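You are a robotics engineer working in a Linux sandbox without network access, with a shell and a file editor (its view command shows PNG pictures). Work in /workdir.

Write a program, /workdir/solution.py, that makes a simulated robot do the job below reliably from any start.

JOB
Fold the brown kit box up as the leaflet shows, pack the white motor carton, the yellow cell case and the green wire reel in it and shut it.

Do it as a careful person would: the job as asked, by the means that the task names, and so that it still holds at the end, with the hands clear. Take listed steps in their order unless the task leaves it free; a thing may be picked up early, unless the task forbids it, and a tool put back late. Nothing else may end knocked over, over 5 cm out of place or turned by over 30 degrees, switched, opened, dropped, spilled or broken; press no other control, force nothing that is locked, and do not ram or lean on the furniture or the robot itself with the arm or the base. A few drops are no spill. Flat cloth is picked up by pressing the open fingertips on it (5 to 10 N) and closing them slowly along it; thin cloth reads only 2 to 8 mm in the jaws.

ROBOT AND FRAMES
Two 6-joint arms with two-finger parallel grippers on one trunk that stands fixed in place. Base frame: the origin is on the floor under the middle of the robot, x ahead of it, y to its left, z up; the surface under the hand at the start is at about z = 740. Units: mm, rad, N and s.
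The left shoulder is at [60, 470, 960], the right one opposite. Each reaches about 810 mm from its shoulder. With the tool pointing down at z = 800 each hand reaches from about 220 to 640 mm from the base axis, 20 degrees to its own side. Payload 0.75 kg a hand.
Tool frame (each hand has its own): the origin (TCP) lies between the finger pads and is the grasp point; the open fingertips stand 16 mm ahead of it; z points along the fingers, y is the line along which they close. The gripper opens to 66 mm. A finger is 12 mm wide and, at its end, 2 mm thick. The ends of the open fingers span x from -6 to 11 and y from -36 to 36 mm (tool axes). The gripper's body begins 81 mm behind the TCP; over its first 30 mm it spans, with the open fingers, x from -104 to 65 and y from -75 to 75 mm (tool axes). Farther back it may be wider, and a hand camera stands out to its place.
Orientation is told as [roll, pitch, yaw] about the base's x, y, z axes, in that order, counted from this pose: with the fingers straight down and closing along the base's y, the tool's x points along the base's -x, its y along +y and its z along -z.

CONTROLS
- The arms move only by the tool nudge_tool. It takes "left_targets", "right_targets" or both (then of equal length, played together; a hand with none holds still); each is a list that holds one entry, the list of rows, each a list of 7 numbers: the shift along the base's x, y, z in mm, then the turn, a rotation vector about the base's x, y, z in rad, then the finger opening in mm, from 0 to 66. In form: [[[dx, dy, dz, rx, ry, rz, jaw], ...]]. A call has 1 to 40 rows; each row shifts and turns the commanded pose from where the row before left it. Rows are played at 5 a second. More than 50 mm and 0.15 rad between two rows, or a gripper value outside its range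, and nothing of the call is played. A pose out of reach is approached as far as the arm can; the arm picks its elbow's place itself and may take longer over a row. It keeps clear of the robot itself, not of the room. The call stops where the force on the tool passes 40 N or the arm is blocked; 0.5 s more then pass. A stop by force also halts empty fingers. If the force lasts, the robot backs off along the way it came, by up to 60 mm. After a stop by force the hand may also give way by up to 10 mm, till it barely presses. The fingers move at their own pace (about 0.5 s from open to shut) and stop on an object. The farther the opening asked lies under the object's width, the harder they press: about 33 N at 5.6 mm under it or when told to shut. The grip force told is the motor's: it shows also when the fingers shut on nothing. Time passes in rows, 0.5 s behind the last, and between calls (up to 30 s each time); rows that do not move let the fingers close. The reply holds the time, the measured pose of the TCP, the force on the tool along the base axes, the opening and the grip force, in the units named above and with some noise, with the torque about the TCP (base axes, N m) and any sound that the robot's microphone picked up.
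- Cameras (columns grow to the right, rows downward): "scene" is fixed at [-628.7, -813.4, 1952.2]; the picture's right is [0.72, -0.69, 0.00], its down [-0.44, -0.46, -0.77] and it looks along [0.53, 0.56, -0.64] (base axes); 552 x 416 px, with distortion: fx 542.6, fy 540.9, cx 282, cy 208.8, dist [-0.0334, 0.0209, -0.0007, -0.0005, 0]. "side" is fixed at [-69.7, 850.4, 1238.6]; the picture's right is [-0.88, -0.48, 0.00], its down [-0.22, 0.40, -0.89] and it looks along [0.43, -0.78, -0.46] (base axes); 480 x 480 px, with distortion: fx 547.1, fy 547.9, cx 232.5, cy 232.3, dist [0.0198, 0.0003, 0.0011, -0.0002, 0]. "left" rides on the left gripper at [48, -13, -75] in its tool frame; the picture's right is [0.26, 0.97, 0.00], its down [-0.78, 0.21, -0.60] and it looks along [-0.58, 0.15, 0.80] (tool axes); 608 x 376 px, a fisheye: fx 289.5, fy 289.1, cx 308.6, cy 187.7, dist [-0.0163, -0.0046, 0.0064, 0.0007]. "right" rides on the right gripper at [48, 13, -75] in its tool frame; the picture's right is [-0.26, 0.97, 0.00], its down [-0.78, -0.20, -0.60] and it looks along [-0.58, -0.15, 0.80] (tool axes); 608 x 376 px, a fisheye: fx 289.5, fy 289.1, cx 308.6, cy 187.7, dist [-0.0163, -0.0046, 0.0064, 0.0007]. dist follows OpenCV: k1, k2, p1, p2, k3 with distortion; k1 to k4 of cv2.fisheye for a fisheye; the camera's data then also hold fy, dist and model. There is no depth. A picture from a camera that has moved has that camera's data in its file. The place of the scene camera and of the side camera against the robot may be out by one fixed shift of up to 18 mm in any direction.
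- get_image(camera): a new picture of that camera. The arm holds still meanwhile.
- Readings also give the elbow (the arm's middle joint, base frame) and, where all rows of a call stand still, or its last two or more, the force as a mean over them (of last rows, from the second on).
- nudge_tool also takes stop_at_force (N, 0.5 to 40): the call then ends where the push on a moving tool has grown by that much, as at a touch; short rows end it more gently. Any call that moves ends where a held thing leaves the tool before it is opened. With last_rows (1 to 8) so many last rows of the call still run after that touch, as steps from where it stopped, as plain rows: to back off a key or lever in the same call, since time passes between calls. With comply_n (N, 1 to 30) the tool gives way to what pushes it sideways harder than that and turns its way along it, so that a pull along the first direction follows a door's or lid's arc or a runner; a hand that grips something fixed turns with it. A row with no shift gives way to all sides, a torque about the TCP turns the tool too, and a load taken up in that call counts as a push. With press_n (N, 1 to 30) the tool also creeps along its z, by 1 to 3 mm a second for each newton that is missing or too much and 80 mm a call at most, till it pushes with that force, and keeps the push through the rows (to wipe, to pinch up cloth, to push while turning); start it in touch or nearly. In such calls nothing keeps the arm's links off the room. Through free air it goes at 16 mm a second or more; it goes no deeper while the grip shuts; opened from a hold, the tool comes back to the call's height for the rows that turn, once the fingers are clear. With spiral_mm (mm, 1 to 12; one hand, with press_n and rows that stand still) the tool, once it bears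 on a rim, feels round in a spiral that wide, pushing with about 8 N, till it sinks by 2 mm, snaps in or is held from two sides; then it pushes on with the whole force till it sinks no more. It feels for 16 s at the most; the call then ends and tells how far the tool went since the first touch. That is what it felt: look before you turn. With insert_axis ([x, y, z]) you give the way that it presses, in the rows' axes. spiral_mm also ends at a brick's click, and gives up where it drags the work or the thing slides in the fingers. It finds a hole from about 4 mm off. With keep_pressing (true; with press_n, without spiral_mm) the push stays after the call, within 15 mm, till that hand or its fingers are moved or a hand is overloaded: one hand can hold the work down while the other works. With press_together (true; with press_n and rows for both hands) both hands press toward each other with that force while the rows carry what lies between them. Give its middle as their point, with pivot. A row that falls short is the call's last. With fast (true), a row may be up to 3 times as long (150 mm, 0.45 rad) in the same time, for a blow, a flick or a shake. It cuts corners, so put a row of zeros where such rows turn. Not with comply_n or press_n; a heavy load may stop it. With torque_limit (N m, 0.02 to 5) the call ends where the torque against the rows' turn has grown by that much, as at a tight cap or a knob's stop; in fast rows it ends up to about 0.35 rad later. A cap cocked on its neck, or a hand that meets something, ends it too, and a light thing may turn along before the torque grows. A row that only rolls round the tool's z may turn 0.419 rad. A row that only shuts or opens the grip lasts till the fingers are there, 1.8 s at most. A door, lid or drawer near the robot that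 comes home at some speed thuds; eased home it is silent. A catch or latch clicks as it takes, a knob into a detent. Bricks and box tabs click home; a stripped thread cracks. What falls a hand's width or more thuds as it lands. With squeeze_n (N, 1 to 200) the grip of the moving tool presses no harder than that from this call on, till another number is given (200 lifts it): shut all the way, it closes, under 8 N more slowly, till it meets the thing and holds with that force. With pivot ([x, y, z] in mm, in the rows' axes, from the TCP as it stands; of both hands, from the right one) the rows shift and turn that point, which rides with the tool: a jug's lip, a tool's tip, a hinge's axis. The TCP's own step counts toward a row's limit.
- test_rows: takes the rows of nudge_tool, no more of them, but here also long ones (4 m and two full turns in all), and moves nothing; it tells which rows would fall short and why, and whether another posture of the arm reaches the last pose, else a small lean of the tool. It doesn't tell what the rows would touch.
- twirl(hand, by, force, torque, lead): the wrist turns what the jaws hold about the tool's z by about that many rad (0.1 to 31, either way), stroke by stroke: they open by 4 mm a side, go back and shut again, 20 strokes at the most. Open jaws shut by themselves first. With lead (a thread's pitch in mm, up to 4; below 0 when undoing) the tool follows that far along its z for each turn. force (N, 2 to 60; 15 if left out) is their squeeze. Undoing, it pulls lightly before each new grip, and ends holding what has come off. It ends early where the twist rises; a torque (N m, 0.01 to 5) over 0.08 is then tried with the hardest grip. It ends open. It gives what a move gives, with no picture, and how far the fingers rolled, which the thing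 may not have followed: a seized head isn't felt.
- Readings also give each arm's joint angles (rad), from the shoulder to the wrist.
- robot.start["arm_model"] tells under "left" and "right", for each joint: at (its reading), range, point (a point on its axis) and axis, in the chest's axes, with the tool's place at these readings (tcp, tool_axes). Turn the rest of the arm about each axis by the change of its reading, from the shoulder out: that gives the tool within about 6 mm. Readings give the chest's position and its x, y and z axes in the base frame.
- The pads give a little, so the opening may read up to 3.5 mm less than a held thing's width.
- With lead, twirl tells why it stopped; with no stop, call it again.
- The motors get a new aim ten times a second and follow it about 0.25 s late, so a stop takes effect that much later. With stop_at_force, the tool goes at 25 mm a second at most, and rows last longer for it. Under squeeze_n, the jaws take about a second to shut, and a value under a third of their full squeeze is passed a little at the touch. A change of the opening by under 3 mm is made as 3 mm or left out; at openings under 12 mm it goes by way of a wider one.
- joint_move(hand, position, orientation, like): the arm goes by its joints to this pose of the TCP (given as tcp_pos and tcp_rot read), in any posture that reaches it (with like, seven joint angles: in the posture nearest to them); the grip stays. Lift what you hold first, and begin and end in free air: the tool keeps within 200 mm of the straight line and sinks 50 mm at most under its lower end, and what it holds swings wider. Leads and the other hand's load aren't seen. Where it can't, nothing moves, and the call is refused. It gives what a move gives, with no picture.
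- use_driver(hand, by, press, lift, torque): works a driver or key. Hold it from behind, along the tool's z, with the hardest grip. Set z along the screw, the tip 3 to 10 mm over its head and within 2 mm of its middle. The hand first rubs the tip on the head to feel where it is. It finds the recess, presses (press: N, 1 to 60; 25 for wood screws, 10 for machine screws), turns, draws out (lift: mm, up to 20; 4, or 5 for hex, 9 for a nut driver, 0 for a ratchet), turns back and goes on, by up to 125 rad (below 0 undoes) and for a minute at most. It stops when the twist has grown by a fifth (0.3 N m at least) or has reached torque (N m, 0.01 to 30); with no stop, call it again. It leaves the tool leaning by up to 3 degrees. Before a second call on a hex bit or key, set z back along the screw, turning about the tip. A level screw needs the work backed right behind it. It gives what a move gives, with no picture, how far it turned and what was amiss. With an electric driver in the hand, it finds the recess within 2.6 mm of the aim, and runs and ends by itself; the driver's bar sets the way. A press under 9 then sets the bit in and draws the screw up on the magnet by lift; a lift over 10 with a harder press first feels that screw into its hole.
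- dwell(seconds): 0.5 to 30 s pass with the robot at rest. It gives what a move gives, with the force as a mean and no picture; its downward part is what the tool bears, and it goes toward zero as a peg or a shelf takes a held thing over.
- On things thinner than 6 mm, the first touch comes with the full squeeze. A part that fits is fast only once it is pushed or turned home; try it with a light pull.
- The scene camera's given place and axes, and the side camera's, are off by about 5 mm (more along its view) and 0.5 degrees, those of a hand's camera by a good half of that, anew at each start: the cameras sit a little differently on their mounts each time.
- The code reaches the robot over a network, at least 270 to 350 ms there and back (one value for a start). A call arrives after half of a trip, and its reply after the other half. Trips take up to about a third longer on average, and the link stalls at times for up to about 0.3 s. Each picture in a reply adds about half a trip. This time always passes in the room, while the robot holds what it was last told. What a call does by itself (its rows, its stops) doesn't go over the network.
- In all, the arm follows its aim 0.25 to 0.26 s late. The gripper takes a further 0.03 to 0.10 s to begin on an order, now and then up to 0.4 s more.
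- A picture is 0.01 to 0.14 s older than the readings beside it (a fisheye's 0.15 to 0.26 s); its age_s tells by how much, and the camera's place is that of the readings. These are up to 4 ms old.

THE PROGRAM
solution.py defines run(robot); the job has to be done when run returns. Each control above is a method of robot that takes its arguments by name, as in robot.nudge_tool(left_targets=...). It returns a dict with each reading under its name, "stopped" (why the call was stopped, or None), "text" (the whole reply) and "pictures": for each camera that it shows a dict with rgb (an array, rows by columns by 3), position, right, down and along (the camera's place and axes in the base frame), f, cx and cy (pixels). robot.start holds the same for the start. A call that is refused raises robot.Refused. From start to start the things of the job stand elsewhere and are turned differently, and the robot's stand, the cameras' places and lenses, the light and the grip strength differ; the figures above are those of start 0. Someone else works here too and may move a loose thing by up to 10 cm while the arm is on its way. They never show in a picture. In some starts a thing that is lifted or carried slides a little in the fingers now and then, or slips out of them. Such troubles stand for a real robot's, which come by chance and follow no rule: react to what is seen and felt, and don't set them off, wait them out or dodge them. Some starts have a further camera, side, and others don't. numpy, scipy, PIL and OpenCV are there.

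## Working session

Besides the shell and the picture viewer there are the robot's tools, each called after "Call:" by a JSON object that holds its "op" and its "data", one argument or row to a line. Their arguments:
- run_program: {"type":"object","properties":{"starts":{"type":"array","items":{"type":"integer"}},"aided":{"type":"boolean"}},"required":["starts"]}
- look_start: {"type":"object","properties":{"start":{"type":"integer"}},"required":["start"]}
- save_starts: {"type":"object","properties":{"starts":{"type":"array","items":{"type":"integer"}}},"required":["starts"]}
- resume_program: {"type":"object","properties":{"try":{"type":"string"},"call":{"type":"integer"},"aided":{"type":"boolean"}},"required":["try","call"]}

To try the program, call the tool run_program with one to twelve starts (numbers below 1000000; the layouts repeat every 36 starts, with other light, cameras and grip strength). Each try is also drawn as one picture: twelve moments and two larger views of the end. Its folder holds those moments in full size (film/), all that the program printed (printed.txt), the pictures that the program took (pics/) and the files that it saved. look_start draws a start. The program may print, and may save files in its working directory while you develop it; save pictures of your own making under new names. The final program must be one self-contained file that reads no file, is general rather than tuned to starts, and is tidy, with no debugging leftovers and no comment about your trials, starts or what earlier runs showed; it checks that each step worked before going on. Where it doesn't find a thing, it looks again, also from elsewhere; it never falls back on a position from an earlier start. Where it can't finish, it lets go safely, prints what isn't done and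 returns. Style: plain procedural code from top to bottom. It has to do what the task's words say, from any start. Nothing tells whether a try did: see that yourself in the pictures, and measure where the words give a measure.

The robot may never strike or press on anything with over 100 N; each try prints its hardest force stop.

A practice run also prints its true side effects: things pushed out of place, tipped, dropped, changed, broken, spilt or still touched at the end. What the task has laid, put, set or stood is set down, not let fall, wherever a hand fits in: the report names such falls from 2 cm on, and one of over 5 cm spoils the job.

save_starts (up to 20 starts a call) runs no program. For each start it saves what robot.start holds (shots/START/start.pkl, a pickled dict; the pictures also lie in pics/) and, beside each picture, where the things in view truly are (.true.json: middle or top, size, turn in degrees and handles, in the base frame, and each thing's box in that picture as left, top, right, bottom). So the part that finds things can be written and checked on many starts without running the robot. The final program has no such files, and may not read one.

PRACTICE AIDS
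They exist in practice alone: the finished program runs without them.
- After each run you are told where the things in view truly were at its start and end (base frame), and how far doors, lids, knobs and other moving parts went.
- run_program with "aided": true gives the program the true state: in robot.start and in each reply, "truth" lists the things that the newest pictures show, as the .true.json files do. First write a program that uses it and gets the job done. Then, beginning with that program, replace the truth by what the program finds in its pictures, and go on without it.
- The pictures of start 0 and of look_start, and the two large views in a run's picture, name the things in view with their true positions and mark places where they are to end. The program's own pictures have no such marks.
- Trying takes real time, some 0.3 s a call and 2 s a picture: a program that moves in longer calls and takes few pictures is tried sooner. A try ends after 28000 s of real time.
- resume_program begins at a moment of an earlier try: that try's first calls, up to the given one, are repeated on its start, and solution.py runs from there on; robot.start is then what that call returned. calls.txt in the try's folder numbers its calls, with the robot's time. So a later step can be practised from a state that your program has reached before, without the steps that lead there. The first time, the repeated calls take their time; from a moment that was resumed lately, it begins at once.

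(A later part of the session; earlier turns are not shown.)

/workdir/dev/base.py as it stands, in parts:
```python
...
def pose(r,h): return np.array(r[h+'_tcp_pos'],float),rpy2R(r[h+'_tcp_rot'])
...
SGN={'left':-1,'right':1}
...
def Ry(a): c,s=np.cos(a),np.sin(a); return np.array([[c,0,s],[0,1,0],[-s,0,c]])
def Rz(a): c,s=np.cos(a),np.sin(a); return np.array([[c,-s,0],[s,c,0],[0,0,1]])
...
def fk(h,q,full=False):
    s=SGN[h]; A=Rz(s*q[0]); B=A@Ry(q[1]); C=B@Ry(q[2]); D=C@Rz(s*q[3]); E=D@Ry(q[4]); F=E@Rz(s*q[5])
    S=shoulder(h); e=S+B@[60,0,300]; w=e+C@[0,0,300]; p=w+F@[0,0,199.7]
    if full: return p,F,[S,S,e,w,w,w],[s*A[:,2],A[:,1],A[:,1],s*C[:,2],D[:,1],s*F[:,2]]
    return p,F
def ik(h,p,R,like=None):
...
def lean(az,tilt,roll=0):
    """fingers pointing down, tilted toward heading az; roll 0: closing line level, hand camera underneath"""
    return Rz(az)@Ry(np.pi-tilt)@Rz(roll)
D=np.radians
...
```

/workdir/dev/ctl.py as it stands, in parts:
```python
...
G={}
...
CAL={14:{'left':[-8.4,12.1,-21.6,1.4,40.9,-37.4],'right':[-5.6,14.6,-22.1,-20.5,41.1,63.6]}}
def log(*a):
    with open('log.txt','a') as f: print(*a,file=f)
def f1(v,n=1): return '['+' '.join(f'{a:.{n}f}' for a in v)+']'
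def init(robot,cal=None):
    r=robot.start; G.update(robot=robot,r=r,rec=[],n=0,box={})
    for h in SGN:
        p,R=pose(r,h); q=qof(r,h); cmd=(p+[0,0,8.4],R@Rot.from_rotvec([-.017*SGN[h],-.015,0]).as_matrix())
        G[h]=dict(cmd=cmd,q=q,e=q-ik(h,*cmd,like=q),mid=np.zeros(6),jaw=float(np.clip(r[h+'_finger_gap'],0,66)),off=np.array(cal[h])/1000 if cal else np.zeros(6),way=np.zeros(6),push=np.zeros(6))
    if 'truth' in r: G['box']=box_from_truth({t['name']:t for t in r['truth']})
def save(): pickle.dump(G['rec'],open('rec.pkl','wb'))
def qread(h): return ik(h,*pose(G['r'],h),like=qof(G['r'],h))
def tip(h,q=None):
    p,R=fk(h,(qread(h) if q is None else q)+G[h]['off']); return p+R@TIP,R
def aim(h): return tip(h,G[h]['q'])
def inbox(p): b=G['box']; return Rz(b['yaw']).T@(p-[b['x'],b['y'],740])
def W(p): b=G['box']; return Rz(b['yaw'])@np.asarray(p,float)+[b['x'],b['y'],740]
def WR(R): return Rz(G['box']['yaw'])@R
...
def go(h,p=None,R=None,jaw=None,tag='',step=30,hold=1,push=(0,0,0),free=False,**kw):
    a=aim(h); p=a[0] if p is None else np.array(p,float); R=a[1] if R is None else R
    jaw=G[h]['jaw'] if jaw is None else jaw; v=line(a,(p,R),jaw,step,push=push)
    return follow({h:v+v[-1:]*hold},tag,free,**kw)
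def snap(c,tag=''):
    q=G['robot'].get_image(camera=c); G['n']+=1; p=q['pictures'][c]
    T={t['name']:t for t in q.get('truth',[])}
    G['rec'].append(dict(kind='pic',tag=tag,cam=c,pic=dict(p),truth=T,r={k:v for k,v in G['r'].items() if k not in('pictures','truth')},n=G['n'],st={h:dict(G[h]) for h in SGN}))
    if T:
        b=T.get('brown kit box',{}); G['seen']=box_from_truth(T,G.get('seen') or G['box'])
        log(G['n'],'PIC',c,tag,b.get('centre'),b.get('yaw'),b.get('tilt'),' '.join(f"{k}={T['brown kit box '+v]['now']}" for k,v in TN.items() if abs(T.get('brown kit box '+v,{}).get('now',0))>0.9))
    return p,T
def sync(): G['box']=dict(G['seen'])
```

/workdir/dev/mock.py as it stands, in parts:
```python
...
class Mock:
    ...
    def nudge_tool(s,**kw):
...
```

```bash
cd /workdir; ls dev runs; cat solution.py; cat dev/ctl.py
```

```text
dev:
__pycache__
base.py
boxm.py
cam.py
coll.py
ctl.py
e1.py
flatfit.py
mock.py
rob.py
sheet.py

runs:
003_start5
004_start8
005_start8
006_start14
007_start14
008_start14
009_start14
010_start14
011_start14
import sys; sys.path.insert(0,'/workdir/dev')
from ctl import *
def run(robot):
    init(robot,CAL[14])
    try: main()
    finally: save()
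def main():
    h='left'; o='right'
    go(o,W([110,190,70]),WR(lean(D(-100),D(25))),66,free=True)
    base=lean(D(90),D(5))
    def at(g,phi,xin=75,zin=3,y=-30,push=25):
        R=Ry(-phi)@base; ax=Ry(-phi)@[1,0,0]; sg=np.sign(R[:,1]@ax)
        return (W(np.array([xin,y,zin])+ax*g/2),WR(R),g,(0,0,-push),TIP+[0,-sg*g/2*(phi>0),0])
    a=at(66,D(-2.5))
    go(h,a[0]+[0,0,60],a[1],66,free=True); go(h,a[0]+[0,0,25],free=True); go(h,a[0]+[0,0,12],free=True)
    go(h,a[0],push=a[3],step=5,tag='down'); snap(o)
    for g in(63,60,57):
        follow({h:[at(g,D(-2.5))]*3},f'g{g}')
    snap(o)
    for g,phi in((57,1),(54,4),(54,8),(54,14),(51,22),(51,30)):
        b=at(g,D(phi)); follow({h:[b,b]},f'g{g} phi{phi}')
        snap(o,f'phi{phi}')
    b=at(66,D(30),push=3); follow({h:[b,b,b]},'open'); go(h,aim(h)[0]+[0,0,70],tag='up'); snap(o,'released'); G['robot'].dwell(seconds=10); snap('scene','10s')
from boxm import *
G={}
BAND=np.array([3,23,9,1.5,5,3.5])/1000; SAG=np.array([0,3.1,1.0,10,6,5])/1000
STIFF=np.array([130,200,600,36,100,25.])
TIP=np.array([3.,0,16])
CAL={14:{'left':[-8.4,12.1,-21.6,1.4,40.9,-37.4],'right':[-5.6,14.6,-22.1,-20.5,41.1,63.6]}}
def log(*a):
    with open('log.txt','a') as f: print(*a,file=f)
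def f1(v,n=1): return '['+' '.join(f'{a:.{n}f}' for a in v)+']'
def init(robot,cal=None):
    r=robot.start; G.update(robot=robot,r=r,rec=[],n=0,box={})
    for h in SGN:
        p,R=pose(r,h); q=qof(r,h); cmd=(p+[0,0,8.4],R@Rot.from_rotvec([-.017*SGN[h],-.015,0]).as_matrix())
        G[h]=dict(cmd=cmd,q=q,e=q-ik(h,*cmd,like=q),mid=np.zeros(6),jaw=float(np.clip(r[h+'_finger_gap'],0,66)),off=np.array(cal[h])/1000 if cal else np.zeros(6),way=np.zeros(6),push=np.zeros(6))
    if 'truth' in r: G['box']=box_from_truth({t['name']:t for t in r['truth']})
def save(): pickle.dump(G['rec'],open('rec.pkl','wb'))
def qread(h): return ik(h,*pose(G['r'],h),like=qof(G['r'],h))
def tip(h,q=None):
    p,R=fk(h,(qread(h) if q is None else q)+G[h]['off']); return p+R@TIP,R
def aim(h): return tip(h,G[h]['q'])
def inbox(p): b=G['box']; return Rz(b['yaw']).T@(p-[b['x'],b['y'],740])
def W(p): b=G['box']; return Rz(b['yaw'])@np.asarray(p,float)+[b['x'],b['y'],740]
def WR(R): return Rz(G['box']['yaw'])@R
def follow(paths,tag='',free=False,**kw):
    """paths: {hand:[(tip,R,jaw[,push]),...]} true poses; push: force (N) to exert, optionally at a point of the tool"""
    n=max(len(v) for v in paths.values()); rows={}
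    for h,v in paths.items():
        A=G[h]; rows[h]=[]
        for row in (v+[v[-1]]*n)[:n]:
            p,R,j=row[:3]; push=np.asarray(row[3],float) if len(row)>3 else np.zeros(3)
            q=ik(h,p-R@TIP,R,like=A['q']+A['off'])
            if q is None: raise RuntimeError(f'{tag}: {h} cannot reach {p}')
            q=q-A['off']; dq=q-A['q']; w=np.clip(np.abs(dq)/.0015,0,1); A['way']=(1-w)*A['way']+w*np.sign(dq); A['q']=q
            at=R@(row[4] if len(row)>4 else TIP)/1000; tau=jac(h,q+A['off']).T@np.r_[push,np.cross(at,push)]
            qc=q-(A['mid']+SAG*grav(h,q)-BAND*A['way'])+tau/STIFF; pc,Rc=fk(h,qc); p0,Ra=A['cmd']
            d=pc-p0; d*=min(1,49/(np.linalg.norm(d)+1e-9)); w=Rot.from_matrix(Rc@Ra.T).as_rotvec(); w*=min(1,.148/(np.linalg.norm(w)+1e-9))
            rows[h].append([*map(float,d),*map(float,w),float(j)]); A['cmd']=(p0+d,Rot.from_rotvec(w).as_matrix()@Ra); A['jaw']=j
    before={h:qread(h) for h in paths}
    for k in range(0,n,40):
        r=G['r']=G['robot'].nudge_tool(**{h+'_targets':[v[k:k+40]] for h,v in rows.items()},**kw); G['n']+=1
        if r['stopped']: break
    out=[]
    for h in paths:
        A=G[h]; q=qread(h); p,R=tip(h); a,Ra=aim(h); B=Rz(G['box'].get('yaw',0)).T; A['err']=q-A['q']
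        if free and not r['stopped']: A['mid']=A['mid']+.8*np.clip(A['err'],-.008,.008)*(np.abs(A['way'])>.9)*(np.abs(q-before[h])>.001)
        if r['stopped']: A['cmd']=pose(r,h); A['q']=q
        out.append(f"{h[0]} {f1(inbox(p))} d{f1(B@(p-a))} r{f1(np.degrees(B@Rot.from_matrix(R@Ra.T).as_rotvec()))} F{f1(B@r[h+'_force'],0)} g{r[h+'_finger_gap']}")
    extra=[l for l in r['text'].split('\n') if not l.startswith(('t:','left_','right_','chest','left joints','right joints','stop'))]
    log(G['n'],tag,' | '.join(out),r['stopped'] or '',extra or '')
    G['rec'].append(dict(kind='move',tag=tag,r={k:v for k,v in r.items() if k not in('pictures','truth')},st={h:dict(G[h]) for h in SGN},n=G['n']))
    return r
def line(a,b,jaw,step=30,rstep=0.1,n=None,push=(0,0,0)):
    d=np.asarray(b[0],float)-a[0]; w=Rot.from_matrix(b[1]@a[1].T).as_rotvec()
    n=n or max(1,int(np.ceil(max(np.linalg.norm(d)/step,np.linalg.norm(w)/rstep))))
    return [(a[0]+d*i/n,Rot.from_rotvec(w*i/n).as_matrix()@a[1],jaw,push) for i in range(1,n+1)]
def go(h,p=None,R=None,jaw=None,tag='',step=30,hold=1,push=(0,0,0),free=False,**kw):
    a=aim(h); p=a[0] if p is None else np.array(p,float); R=a[1] if R is None else R
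    jaw=G[h]['jaw'] if jaw is None else jaw; v=line(a,(p,R),jaw,step,push=push)
    return follow({h:v+v[-1:]*hold},tag,free,**kw)
def snap(c,tag=''):
    q=G['robot'].get_image(camera=c); G['n']+=1; p=q['pictures'][c]
    T={t['name']:t for t in q.get('truth',[])}
    G['rec'].append(dict(kind='pic',tag=tag,cam=c,pic=dict(p),truth=T,r={k:v for k,v in G['r'].items() if k not in('pictures','truth')},n=G['n'],st={h:dict(G[h]) for h in SGN}))
    if T:
        b=T.get('brown kit box',{}); G['seen']=box_from_truth(T,G.get('seen') or G['box'])
        log(G['n'],'PIC',c,tag,b.get('centre'),b.get('yaw'),b.get('tilt'),' '.join(f"{k}={T['brown kit box '+v]['now']}" for k,v in TN.items() if abs(T.get('brown kit box '+v,{}).get('now',0))>0.9))
    return p,T
def sync(): G['box']=dict(G['seen'])
```

```bash
cd /workdir; cat dev/base.py dev/cam.py dev/boxm.py dev/coll.py dev/mock.py dev/sheet.py
```

```text
import numpy as np, cv2, time, os, sys, pickle
from scipy.spatial.transform import Rotation as Rot
np.set_printoptions(precision=2,suppress=True,linewidth=160)
R0=np.diag([-1.,1.,-1.])
def rpy2R(r): return Rot.from_euler('xyz',r).as_matrix()@R0
def R2rpy(R): return Rot.from_matrix(R@R0).as_euler('xyz')
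def unit(v): v=np.asarray(v,float); return v/np.linalg.norm(v)
def frame(z,y=None,x=None):
    z=unit(z)
    if y is not None:
        y=np.asarray(y,float); y=unit(y-z*(y@z)); x=np.cross(y,z)
    else:
        x=np.asarray(x,float); x=unit(x-z*(x@z)); y=np.cross(z,x)
    return np.column_stack([x,y,z])
def pose(r,h): return np.array(r[h+'_tcp_pos'],float),rpy2R(r[h+'_tcp_rot'])
def rows_to(p0,Ra,p1,Rb,jaw,step=30,rstep=0.12,n=None):
    d=np.asarray(p1,float)-p0; w=Rot.from_matrix(Rb@Ra.T).as_rotvec()
    n=n or max(1,int(np.ceil(max(np.linalg.norm(d)/step,np.linalg.norm(w)/rstep))))
    return [[*map(float,d/n),*map(float,w/n),float(jaw)] for _ in range(n)]
SGN={'left':-1,'right':1}
QLO=np.array([-3.05433,-1.81514,0.03491,-3.05433,-1.8326,-3.05433]); QHI=np.array([3.05433,1.22173,3.10669,3.05433,2.19911,3.05433])
def Rx(a): c,s=np.cos(a),np.sin(a); return np.array([[1,0,0],[0,c,-s],[0,s,c]])
def Ry(a): c,s=np.cos(a),np.sin(a); return np.array([[c,0,s],[0,1,0],[-s,0,c]])
def Rz(a): c,s=np.cos(a),np.sin(a); return np.array([[c,-s,0],[s,c,0],[0,0,1]])
def shoulder(h): return np.array([60.,-470.*SGN[h],960.])
def fk(h,q,full=False):
    s=SGN[h]; A=Rz(s*q[0]); B=A@Ry(q[1]); C=B@Ry(q[2]); D=C@Rz(s*q[3]); E=D@Ry(q[4]); F=E@Rz(s*q[5])
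    S=shoulder(h); e=S+B@[60,0,300]; w=e+C@[0,0,300]; p=w+F@[0,0,199.7]
    if full: return p,F,[S,S,e,w,w,w],[s*A[:,2],A[:,1],A[:,1],s*C[:,2],D[:,1],s*F[:,2]]
    return p,F
def ik(h,p,R,like=None):
    s=SGN[h]; w=np.asarray(p,float)-199.7*R[:,2]-shoulder(h)
    q1=np.arctan2(w[1],w[0]); rho=np.hypot(w[0],w[1]); d=np.linalg.norm(w); a=np.hypot(60,300)
    c=(d*d+a*a-300**2)/(2*d*a); c2=(d*d-a*a-300**2)/(2*a*300)
    if abs(c)>1 or abs(c2)>1: return None
    off=np.arctan2(60,300); q2=np.arctan2(rho,w[2])-np.arccos(c)-off; q3=np.arccos(c2)+off
    M=(Rz(q1)@Ry(q2+q3)).T@R
    q5=np.arccos(np.clip(M[2,2],-1,1)); q4=np.arctan2(M[1,2],M[0,2]); q6=np.arctan2(M[2,1],-M[2,0])
    q=np.array([s*q1,q2,q3,s*q4,q5,s*q6])
    if like is not None:
        wr=lambda x:(x+np.pi)%(2*np.pi)-np.pi
        alt=np.array([q[0],q2,q3,wr(q[3]+np.pi),-q5,wr(q[5]+np.pi)])
        if np.abs(alt-like).sum()<np.abs(q-like).sum(): q=alt
    return q
def qof(r,h): return np.delete(np.array(r[h+'_joint angles'],float),2)
def lean(az,tilt,roll=0):
    """fingers pointing down, tilted toward heading az; roll 0: closing line level, hand camera underneath"""
    return Rz(az)@Ry(np.pi-tilt)@Rz(roll)
D=np.radians
def jac(h,q):
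    p,R,P,A=fk(h,q,True)
    return np.array([np.r_[np.cross(a,(p-o)/1000),a] for o,a in zip(P,A)]).T
def grav(h,q):
    p,R,P,A=fk(h,q,True); c=[(P[1]+P[2])/2,(P[2]+P[3])/2,P[3]+R[:,2]*110-R[:,0]*12]; m=[.8,.9,1.1]; first=[1,2,5]
    return np.array([sum(np.cross(c[k]-P[j],[0,0,-9.81*m[k]])@A[j]/1000 for k in range(3) if j<=first[k]) for j in range(6)])
import numpy as np, cv2, json, pickle, glob
def loadpic(path):
    p=json.load(open(path.replace('.png','.json'))); p['rgb']=cv2.imread(path)[:,:,::-1].copy(); return p
def camRt(p):
    R=np.array([p['right'],p['down'],p['along']],float).T
    u,_,vt=np.linalg.svd(R); return u@vt,np.array(p['position'],float)
def proj_c(p,Q):
    Q=np.asarray(Q,float); d=p['dist']
    if p['model']=='fisheye':
        r=np.hypot(Q[...,0],Q[...,1])+1e-9; th=np.arctan2(r,Q[...,2]); t2=th*th
        s=th*(1+t2*(d[0]+t2*(d[1]+t2*(d[2]+t2*d[3]))))/r
        x,y=Q[...,0]*s,Q[...,1]*s
    else:
        z=np.maximum(Q[...,2],1e-3); a,b=Q[...,0]/z,Q[...,1]/z; r2=np.minimum(a*a+b*b,2.0)
        k=1+r2*(d[0]+r2*(d[1]+r2*d[4]))
        x=a*k+2*d[2]*a*b+d[3]*(r2+2*a*a); y=b*k+d[2]*(r2+2*b*b)+2*d[3]*a*b
    return np.stack([p['f']*x+p['cx'],p['fy']*y+p['cy']],-1)
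def proj(p,P):
    R,t=camRt(p); return proj_c(p,(np.asarray(P,float)-t)@R)
def topdown(p,x0,x1,y0,y1,res=1.0,z=741):
    # picture: up = +x, left = +y
    X,Y=np.meshgrid(np.arange(x1,x0,-res),np.arange(y1,y0,-res),indexing='ij')
    uv=proj(p,np.stack([X,Y,np.full_like(X,z,dtype=float)],-1)).astype(np.float32)
    return cv2.remap(p['rgb'],uv[...,0],uv[...,1],cv2.INTER_LINEAR)
def truth(s):
    T={}
    for f in glob.glob(f'/workdir/shots/{s}/pics/*.true.json'):
        for t in json.load(open(f))['things']: T[t['name']]=t
    return T
def start(s): return pickle.load(open(f'/workdir/shots/{s}/start.pkl','rb'))
from base import *
from cam import proj_c, camRt
from scipy.ndimage import gaussian_filter1d, map_coordinates
# panel: parent, hinge point, hinge axis, outline (anticlockwise), kind of each outline edge (o free edge, h own hinge, - skip)
def _panels():
    P={'base':(None,None,None,[(86.5,-91.5),(86.5,91.5),(-86.5,91.5),(-86.5,-91.5)],'----'),
     'front':('base',(0,-91.5),(-1,0),[(87.5,-91.5),(-87.5,-91.5),(-87.5,-140.5),(87.5,-140.5)],'hc-c'),
     'top':('front',(0,-140.5),(-1,0),[(83,-140.5),(-83,-140.5),(-83,-147.4),(83,-147.4)],'----'),
     'inner':('top',(0,-147.4),(-1,0),[(83,-147.4),(-83,-147.4),(-83,-192.5),(-64,-192.5),(-61,-196),(-29,-196),(-26,-192.5),(26,-192.5),(29,-196),(61,-196),(64,-192.5),(83,-192.5)],'-oo-o-o-o-oo'),
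     'back':('base',(0,91.5),(1,0),[(-87.5,91.5),(87.5,91.5),(87.5,140.6),(-87.5,140.6)],'hc-c'),
     'lid':('back',(0,140.6),(1,0),[(-82,140.6),(82,140.6),(82,313.5),(-82,313.5)],'h---'),
     'flap':('lid',(0,313.5),(1,0),[(-76,313.5),(76,313.5),(66,353.7),(-66,353.7)],'hooo')}
    for s,n in((1,'+'),(-1,'-')):
        for name,par,pt,ax,poly,kind in(
          ('side','base',(86.5,0),(0,-1),[(86.5,88),(86.5,-88),(135.5,-88),(135.5,88)],'h-o-'),
          ('fear','side'+n,(0,-88),(-1,0),[(133.5,-88),(89.5,-88),(89.5,-147),(122,-147),(133.5,-126)],'hcooo'),
          ('bear','side'+n,(0,88),(1,0),[(89.5,88),(134.5,88),(134.5,125),(122,143.5),(89.5,143.5)],'hoooc'),
          ('wing','lid',(82,0),(0,-1),[(82,303),(82,147),(95,151),(110,168),(121,190),(121,292)],'h-oooo')):
            poly=[(s*x,y) for x,y in poly]
            if s<0: poly=[poly[1],poly[0]]+poly[:1:-1]; kind=kind[0]+kind[:0:-1]
            P[name+n]=(par,(s*pt[0],pt[1]),(ax[0],s*ax[1]),poly,kind)
    return P
PANELS=_panels(); HINGES=[n for n in PANELS if n!='base']
def rod(a,t):
    K=np.array([[0,-a[2],a[1]],[a[2],0,-a[0]],[-a[1],a[0],0]]); return np.eye(3)+np.sin(t)*K+(1-np.cos(t))*K@K
def placed(box):
    """box: dict x,y,yaw + hinge angles (rad). Returns for each panel R,t mapping flat (X,Y,Z above mid plane) to base frame"""
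    T={'base':(Rz(box['yaw']),np.array([box['x'],box['y'],741.5]))}
    for n,(par,pt,ax,_,_) in PANELS.items():
        if par:
            R,t=T[par]; H=rod((*ax,0),box.get(n,0.)); o=np.array([*pt,0.]); T[n]=(R@H,t+R@(o-H@o))
    return T
TN={'side+':'right side','side-':'left side','fear+':'right front ear','fear-':'left front ear','bear+':'right back ear','bear-':'left back ear','wing+':'right lid wing','wing-':'left lid wing','front':'front wall','top':'wall top','inner':'inner wall','back':'back wall','lid':'lid','flap':'lid flap'}
def box_from_truth(T,old=None):
    b=dict(old or {}); t=T.get('brown kit box')
    if t is None: return b
    b.update(x=t['centre'][0],y=t['centre'][1],yaw=D(t['yaw'])); A=[(0,0)]; Bp=[t['centre'][:2]]
    for n,v in TN.items():
        if 'brown kit box '+v in T: b[n]=D(T['brown kit box '+v]['now'])
    PV={'side+':(86.5,0),'side-':(-86.5,0),'front':(0,-91.5),'back':(0,91.5),'lid':(0,140.6),'flap':(0,313.5),'top':(0,-140.5),'inner':(0,-147.4),'fear+':(111.8,-88),'fear-':(-111.8,-88),'bear+':(111.8,88),'bear-':(-111.8,88),'wing+':(82,227.3),'wing-':(-82,227.3)}
    P=placed({**b,'x':0,'y':0,'yaw':0})
    for n,v in PV.items():
        k='brown kit box '+TN[n]
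        if k in T and all('brown kit box '+TN[m] in T for m in chain(n)): R,o=P[n]; A.append((R@[*v,0]+o)[:2]); Bp.append(T[k]['pivot'][:2])
    A=np.array(A,float); Bp=np.array(Bp,float)
    if len(A)>3:
        a=A-A.mean(0); c=Bp-Bp.mean(0); y=np.arctan2((a[:,0]*c[:,1]-a[:,1]*c[:,0]).sum(),(a*c).sum()); o=Bp.mean(0)-Rz(y)[:2,:2]@A.mean(0); b.update(x=o[0],y=o[1],yaw=y)
    return b
def chain(n):
    out=[]
    while n!='base': out.append(n); n=PANELS[n][0]
    return out
def draw(p,box,cam=None,k=1,col=(0,255,255)):
    R,t=cam or camRt(p); im=cv2.resize(p['rgb'][:,:,::-1],None,fx=k,fy=k,interpolation=cv2.INTER_CUBIC); T=placed(box)
    for n,(_,_,_,poly,_) in PANELS.items():
        a=np.array(poly+poly[:1],float); Q=np.concatenate([np.linspace(a[i],a[i+1],10) for i in range(len(poly))]); Q=(np.c_[Q,np.full(len(Q),1.5)]@T[n][0].T+T[n][1]-t)@R
        if (Q[:,2]>-20).all(): cv2.polylines(im,[(((proj_c(p,Q)+.5)*k-.5)*8).astype(np.int32)],False,col,1,cv2.LINE_AA,3)
    return im
from boxm import *
def _box(lo,hi,ds=12):
    g=[np.linspace(a,b,max(2,int((b-a)/ds)+2)) for a,b in zip(lo,hi)]; P=np.stack(np.meshgrid(*g,indexing='ij'),-1).reshape(-1,3)
    return P[((P==lo)|(P==hi)).any(1)]
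def _finger():
    out=[]
    for z in list(np.arange(16,-20,-3.))+list(np.arange(-20,-80,-6.)):
        x0=np.interp(-z,[-16,55,62,80],[-2,-31,-24,-24]); x1=np.interp(-z,[-16,25,45,58,64,80],[8,19,26,26,18,18]); y0=np.interp(-z,[-16,5,70],[0,0,6]); y1=np.interp(-z,[-16,30,45,80],[2,23,27,28])
        for x in np.linspace(x0,x1,4): out+=[(x,y0,z),(x,y1,z)]
        out+=[(x0,(y0+y1)/2,z),(x1,(y0+y1)/2,z)]
    return np.array(out)
FING=_finger()
BODY={'rail':_box([-42,-77,-108],[-5,77,-74]),'body':_box([-42,-22,-140],[26,22,-81]),'d405':np.r_[_box([-106,-24,-140],[-62,24,-88]),_box([-120,-24,-140],[-100,24,-110])],'wrist':_box([-35,-35,-225],[35,35,-140],20)}
def parts(h,p,R,jaw):
    """p: TCP"""
    d=dict(BODY); d['eye']=_box([24,13*SGN[h]-12,-97],[64,13*SGN[h]+12,-73]); d['f+']=FING+[0,jaw/2,0]; d['f-']=FING*[1,-1,1]-[0,jaw/2,0]
    return {k:v@R.T+p for k,v in d.items()}
from scipy.spatial import cKDTree
def handgap(a,b):
    A=np.concatenate(list(a.values())); na=np.concatenate([[k]*len(v) for k,v in a.items()]); B=np.concatenate(list(b.values())); nb=np.concatenate([[k]*len(v) for k,v in b.items()])
    d,j=cKDTree(B).query(A); i=d.argmin(); return d[i],na[i],nb[j[i]]
import sys,runpy,os,json,glob,copy
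sys.path.insert(0,'/workdir/dev')
from base import *
import cam,coll
class Mock:
    class Refused(Exception): pass
    def __init__(s,st,T):
        s.start=dict(st); s.start['truth']=s.T=T; s.P={h:pose(st,h) for h in SGN}; s.q={h:qof(st,h) for h in SGN}; s.n=0; s.t=0; s.j={h:66 for h in SGN}
    def rep(s):
        r={k:v for k,v in s.start.items() if k!='pictures'}; r['text']=''; r['t']=round(s.t,1); r['pictures']={}
        for h in SGN: r[h+'_tcp_pos']=list(s.P[h][0]); r[h+'_tcp_rot']=list(R2rpy(s.P[h][1])); r[h+'_joint angles']=list(np.insert(s.q[h],2,0)); r[h+'_finger_gap']=s.j[h]
        return r
    def nudge_tool(s,**kw):
        s.n+=1; H=[h for h in SGN if kw.get(h+'_targets')]; n=len(kw[H[0]+'_targets'][0]); assert 1<=n<=40; s.t+=n*.2; bad=set(); worst=(99,)
        for i in range(n):
            for h in H:
                r=kw[h+'_targets'][0][i]
                assert np.linalg.norm(r[:3])<=50 and np.linalg.norm(r[3:6])<=.15 and 0<=r[6]<=66,(s.n,r)
                p,R=s.P[h]; s.P[h]=(p+r[:3],Rot.from_rotvec(r[3:6]).as_matrix()@R); q=ik(h,*s.P[h],like=s.q[h]); s.j[h]=r[6]
                if q is None: bad.add(h+' reach'); continue
                if (q<QLO+.02).any() or (q>QHI-.02).any(): bad.add(h+' limit%s'%np.where((q<QLO+.02)|(q>QHI-.02))[0])
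                if np.abs(q-s.q[h]).max()>.4: bad.add(h+' fast')
                if abs(q[4])<.2: bad.add(h+' singular')
                s.q[h]=q
            C={h:coll.parts(h,*s.P[h],s.j[h]) for h in SGN}; g=coll.handgap(C['left'],C['right']); worst=min(worst,g)
            for h in H:
                for k,v in C[h].items():
                    if k[0]!='f' and v[:,2].min()<748: bad.add(f'{h} {k} low')
        if worst[0]<20: bad.add('hands %.0f %s %s'%worst)
        if bad: print('call',s.n,bad,*[s.q[h].round(1) for h in H])
        return s.rep()
    def dwell(s,seconds): s.n+=1; return s.rep()
    def get_image(s,camera): s.n+=1; return dict(pictures={camera:s.start['pictures'][camera]},truth=s.T,text='')
if __name__=='__main__':
    n=int(sys.argv[1]); os.makedirs('/tmp/mock',exist_ok=True); os.chdir('/tmp/mock'); open('log.txt','w')
    m=Mock(cam.start(n),list(cam.truth(n).values())); runpy.run_path('/workdir/solution.py')['run'](m); print('ok',m.n,'calls',m.t)
import sys,pickle,glob,cv2,numpy as np
d=sorted(glob.glob('/workdir/runs/*'))[-1] if sys.argv[1]=='-' else glob.glob(f'/workdir/runs/{sys.argv[1]}*')[0]
R=[x for x in pickle.load(open(d+'/rec.pkl','rb')) if x['kind']=='pic']
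sel=[int(a) for a in sys.argv[2:]]; R=[x for x in R if not sel or x['n'] in sel]; ims=[]
sys.path.insert(0,'/workdir/dev'); import cam
for x in R:
    im=x['pic']['rgb'][:,:,::-1]
    if x['cam'] in SGN if False else x['cam'] in('left','right'): im=cv2.resize(im[::-1,::-1][76:,64:544],(480,300))
    else:
        b=x['truth'].get('brown kit box',{}).get('centre',[400,0,740]); p=x['pic']; u,v=cam.proj(p,np.array(b)+[0,0,25]); w=p['f']/np.linalg.norm(np.array(b)-p['position'])*270
        k=240/w; im=cv2.warpAffine(im,np.array([[k,0,240-k*u],[0,k,150-k*v]]),(480,300),flags=cv2.INTER_CUBIC)
    im=im.copy(); cv2.putText(im,f"{x['n']} {x['tag']}",(4,14),0,.5,(0,255,255),1); ims.append(im)
c=3 if len(ims)>4 else 2
ims+=[0*ims[0]]*(-len(ims)%c); cv2.imwrite('/workdir/m.png',np.vstack([np.hstack(ims[i:i+c]) for i in range(0,len(ims),c)]))
```

Call:
{"op": "run_program", "data": {
  "starts": [14],
  "aided": true
}}

```text
start 14: the program ran to its end; ended at 44 s after 27 calls; force stops 1, the hardest at 40 N; side effects: none; picture: runs/012_start14/film.png
truly, at the start (base frame, mm): brown kit box middle [398.0, -18.0, 741.0], turned 173.0 degrees; white motor carton middle [512.0, 276.0, 755.0], turned -154.0 degrees; brown kit box inside top [398.0, -20.0, 743.0], turned 173.0 degrees; yellow cell case middle [334.0, -409.0, 751.0], turned -22.0 degrees; green wire reel middle [361.0, 366.0, 754.0], turned 20.0 degrees; brown kit box back wall middle [385.0, -133.0, 741.0], turned to -0.0 degrees (shut 90.0, open 0.0); brown kit box right back ear middle [274.0, -120.0, 741.0], turned to 0.0 degrees (shut 90.0, open 0.0); brown kit box right front ear middle [301.0, 111.0, 741.0], turned to -0.0 degrees (shut 90.0, open 0.0); brown kit box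 inner wall middle [418.0, 153.0, 741.0], turned to 0.0 degrees (shut 90.0, open 0.0); brown kit box wall top middle [415.0, 125.0, 741.0], turned to -0.0 degrees (shut 90.0, open 0.0); brown kit box front wall middle [411.0, 98.0, 741.0], turned to -0.0 degrees (shut 90.0, open 0.0); brown kit box lid middle [372.0, -244.0, 741.0], turned to 0.0 degrees (shut 90.0, open 0.0); brown kit box right lid wing middle [271.0, -235.0, 741.0], turned to 0.0 degrees (shut 90.0, open 0.0); brown kit box right side middle [288.0, -5.0, 741.0], turned to 0.0 degrees (shut 90.0, open 0.0); brown kit box left back ear middle [495.0, -146.0, 741.0], turned to 0.0 degrees (shut 90.0, open 0.0); brown kit box left lid wing middle [472.0, -259.0, 741.0], turned to 0.0 degrees (shut 90.0, open 0.0)
truly, at the end (base frame, mm): brown kit box middle [404.0, -24.0, 741.0], turned 174.0 degrees; white motor carton middle [512.0, 276.0, 755.0], turned -154.0 degrees; brown kit box inside top [404.0, -25.0, 743.0], turned 174.0 degrees; yellow cell case middle [334.0, -409.0, 751.0], turned -22.0 degrees; green wire reel middle [361.0, 366.0, 754.0], turned 20.0 degrees; brown kit box right lid wing middle [278.0, -241.0, 742.0], turned to 0.4 degrees (shut 90.0, open 0.0); brown kit box right back ear middle [281.0, -126.0, 742.0], turned to 0.2 degrees (shut 90.0, open 0.0); brown kit box right side middle [294.0, -11.0, 742.0], turned to 0.4 degrees (shut 90.0, open 0.0); brown kit box lid middle [379.0, -250.0, 741.0], turned to -0.0 degrees (shut 90.0, open 0.0); brown kit box right front ear middle [307.0, 106.0, 742.0], turned to 0.1 degrees (shut 90.0, open 0.0); brown kit box back wall middle [391.0, -139.0, 741.0], turned to 0.0 degrees (shut 90.0, open 0.0); brown kit box front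 wall middle [418.0, 92.0, 742.0], turned to 0.1 degrees (shut 90.0, open 0.0); brown kit box wall top middle [421.0, 120.0, 742.0], turned to -0.0 degrees (shut 90.0, open 0.0); brown kit box lid flap middle [367.0, -355.0, 742.0], turned to 0.0 degrees (shut 90.0, open 0.0); brown kit box inner wall middle [424.0, 147.0, 742.0], turned to -0.0 degrees (shut 90.0, open 0.0); brown kit box left lid wing middle [479.0, -264.0, 742.0], turned to 0.0 degrees (shut 90.0, open 0.0)
truly, parts that move: brown kit box back wall turns from 90 (shut) to 0 (open) degrees: -0 at the start, -0 to -0 on the way, 0 at the end; brown kit box right back ear turns from 90 (shut) to 0 (open) degrees: 0 at the start, 0 to 0.2 on the way, 0.2 at the end; brown kit box right front ear turns from 90 (shut) to 0 (open) degrees: -0 at the start, -0 to 0.1 on the way, 0.1 at the end; brown kit box inner wall turns from 90 (shut) to 0 (open) degrees: 0 at the start, 0 to 0 on the way, -0 at the end; brown kit box wall top turns from 90 (shut) to 0 (open) degrees: -0 at the start, -0 to -0 on the way, -0 at the end; brown kit box front wall turns from 90 (shut) to 0 (open) degrees: -0 at the start, -0 to 0.1 on the way, 0.1 at the end; brown kit box lid turns from 90 (shut) to 0 (open) degrees: 0 at the start, 0 to 0 on the way, -0 at the end; brown kit box right lid wing turns from 90 (shut) to 0 (open) degrees: 0 at the start, 0 to 0.4 on the way, 0.4 at the end
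```

```bash
cd /workdir; cat $(ls -d runs/* | tail -1)/log.txt; python dev/sheet.py -
```

```text
1  r [109.3 192.6 67.7] d[-0.7 2.6 -2.3] r[0.5 -0.1 0.2] F[-1 -2 3] g66.1  
2  l [107.2 -28.9 61.2] d[-0.8 1.1 -0.4] r[-0.0 0.1 0.1] F[5 -8 2] g66.1  
3  l [109.0 -30.6 27.2] d[1.0 -0.6 0.6] r[0.1 0.2 -0.3] F[-1 1 3] g66.1  
4  l [111.5 -31.9 10.8] d[3.5 -1.9 -2.7] r[-0.5 -0.3 -0.0] F[0 -2 3] g66.1  
5 down l [113.3 -35.8 -0.6] d[5.3 -5.8 -2.2] r[-1.4 -0.8 0.2] F[9 -13 33] g64.6  
6 PIC right  [398.0, -18.0, 741.0] 173.0 0 
7 g63 l [112.4 -34.5 -0.4] d[5.9 -4.5 -2.0] r[-1.4 -0.8 0.5] F[-0 2 6] g65.4 stopped in row 2 (left hand): the force on the tool passed its limit at 40 N (the readings are from after the stop); the commanded pose is now the measured one 
8 g60 l [108.6 -33.1 -0.4] d[3.7 -3.1 -2.1] r[-0.6 -0.8 0.4] F[12 -12 24] g58.9  
9 g57 l [106.7 -32.9 -0.4] d[3.2 -2.9 -2.2] r[-0.7 -0.8 0.3] F[10 -11 23] g55.9  
10 PIC right  [400.0, -21.0, 741.0] 174.0 0 
11 g57 phi1 l [106.8 -32.8 1.1] d[3.3 -2.8 -2.4] r[-0.4 -0.7 0.2] F[9 -11 22] g56.6  
12 PIC right phi1 [400.0, -21.0, 741.0] 174.0 0 
13 g54 phi4 l [104.7 -32.9 2.7] d[2.7 -2.9 -2.1] r[-0.2 -0.9 0.3] F[8 -9 21] g52.4  
14 PIC right phi4 [400.0, -21.0, 741.0] 174.0 0 
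15 g54 phi8 l [104.4 -32.9 4.4] d[2.7 -2.9 -2.3] r[-0.7 -0.7 0.3] F[8 -8 20] g52.1  
16 PIC right phi8 [400.0, -21.0, 741.0] 174.0 0 
17 g54 phi14 l [103.5 -33.3 6.9] d[2.3 -3.3 -2.7] r[-0.6 -0.3 0.2] F[9 -9 20] g51.7  
18 PIC right phi14 [400.0, -21.0, 741.0] 174.0 0 
19 g51 phi22 l [101.9 -33.5 9.8] d[3.3 -3.5 -2.8] r[-1.0 -0.3 0.1] F[13 -10 21] g50.2  
20 PIC right phi22 [400.0, -21.0, 741.0] 174.0 0 
21 g51 phi30 l [100.0 -33.6 12.6] d[2.9 -3.6 -3.1] r[-1.3 0.2 0.1] F[13 -11 22] g49.8  
22 PIC right phi30 [401.0, -21.0, 741.0] 174.0 0 
23 open l [102.8 -29.7 24.5] d[-0.7 0.3 5.0] r[0.5 0.1 0.7] F[-1 2 -5] g65.7  
24 up l [100.2 -26.3 99.3] d[-3.3 3.7 9.8] r[1.1 0.6 0.4] F[2 -1 -5] g65.7  
25 PIC right released [404.0, -24.0, 741.0] 174.0 0 
26 PIC scene 10s [404.0, -24.0, 741.0] 174.0 0 
```

View /workdir/m.png

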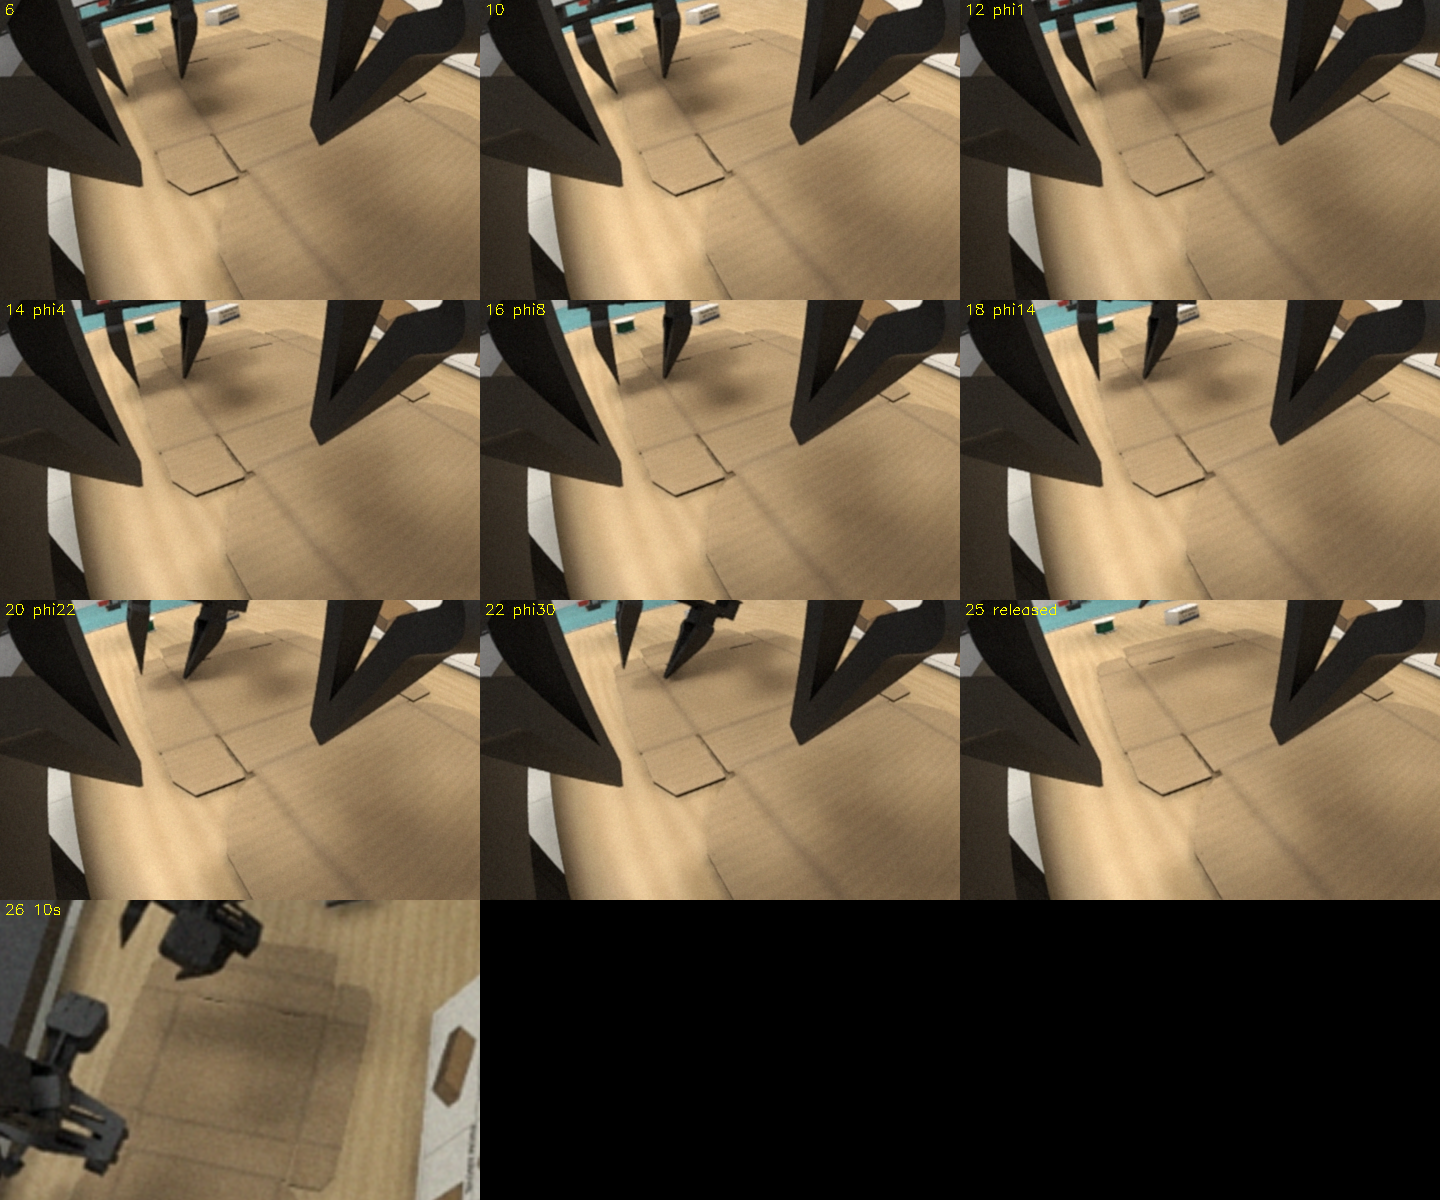

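```bash
cd /workdir; cat >> dev/ctl.py <<'E'
def raw(moves,tag='',**kw):
    """moves: {hand:[(shift in box frame,jaw[,rotvec in box frame]),...]} plain rows, no compensation"""
    B=Rz(G['box']['yaw']); rows={}
    for h,v in moves.items():
        A=G[h]; rows[h]=[]
        for m in v:
            d=B@np.asarray(m[0],float); w=B@np.asarray(m[2] if len(m)>2 else (0,0,0),float); rows[h].append([*map(float,d),*map(float,w),float(m[1])]); A['jaw']=m[1]
            T=Rot.from_rotvec(w).as_matrix(); A['cmd']=(A['cmd'][0]+d,T@A['cmd'][1]); p,R=fk(h,A['q']); A['q']=ik(h,p+d,T@R,like=A['q'])
    r=G['r']=G['robot'].nudge_tool(**{h+'_targets':[v] for h,v in rows.items()},**kw); G['n']+=1; out=[]
    for h in moves:
        A=G[h]; p,R=tip(h); a,Ra=aim(h)
        if r['stopped']: A['cmd']=pose(r,h); A['q']=qread(h)
        out.append(f"{h[0]} {f1(inbox(p))} d{f1(B.T@(p-a))} r{f1(np.degrees(B.T@Rot.from_matrix(R@Ra.T).as_rotvec()))} F{f1(B.T@r[h+'_force'],0)} g{r[h+'_finger_gap']}/{r[h+'_gripper_force']}")
    extra=[l for l in r['text'].split('\n') if not l.startswith(('t:','left_','right_','chest','left joints','right joints','stop'))]
    log(G['n'],tag,' | '.join(out),r['stopped'] or '',extra or '')
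    G['rec'].append(dict(kind='move',tag=tag,r={k:v for k,v in r.items() if k not in('pictures','truth')},st={h:dict(G[h]) for h in SGN},n=G['n']))
    return r
E
cat > solution.py <<'E'
import sys; sys.path.insert(0,'/workdir/dev')
from ctl import *
def run(robot):
    init(robot,CAL[14])
    try: main()
    finally: save()
def main():
    h='left'; o='right'
    Ro=WR(lean(D(-110),D(25)))
    go(o,W([40,85,50]),Ro,0,free=True); go(o,W([40,85,12]),free=True); go(o,W([40,85,3]),push=(0,0,-18),step=3,tag='pin')
    R=Ry(D(10))@lean(D(90),D(12)); sg=np.sign(R[0,1]); f=R@[0,sg*33,0]
    for over in(8,14):
        go(h,W(np.array([146,-50,50])-f),WR(R),66,free=True); go(h,W(np.array([146,-50,10])-f),free=True)
        go(h,W(np.array([146,-50,0])-f),push=(0,0,-4),step=3,tag='down')
        go(h,W(np.array([135.5,-50,0])-f),push=(0,0,-4),step=3,tag='edge'); snap(o)
        raw({h:[((-over/4,0,0),66)]*4},'push'); snap(o,'push')
        for k in range(5):
            raw({h:[((-.3*k,0,2),66)]*2},'up'); snap(o,f'up{k}')
        raw({h:[((10,0,0),66)]*3},'back'); snap(o,'back'); sync()
    go(h,aim(h)[0]+[0,0,70],tag='up'); go(o,aim(o)[0]+[0,0,40],tag='up'); snap(o,'released')
E
python dev/mock.py 14
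```

```text
call 2 {'right singular'} [ 0.9  0.5  2.   0.4  0.2 -0.6]
call 3 {'right singular'} [ 0.9  0.6  2.   0.4  0.2 -0.6]
call 43 {'right singular'} [ 0.9  0.4  2.   0.3  0.3 -0.5]
ok 44 calls 21.799999999999997
```

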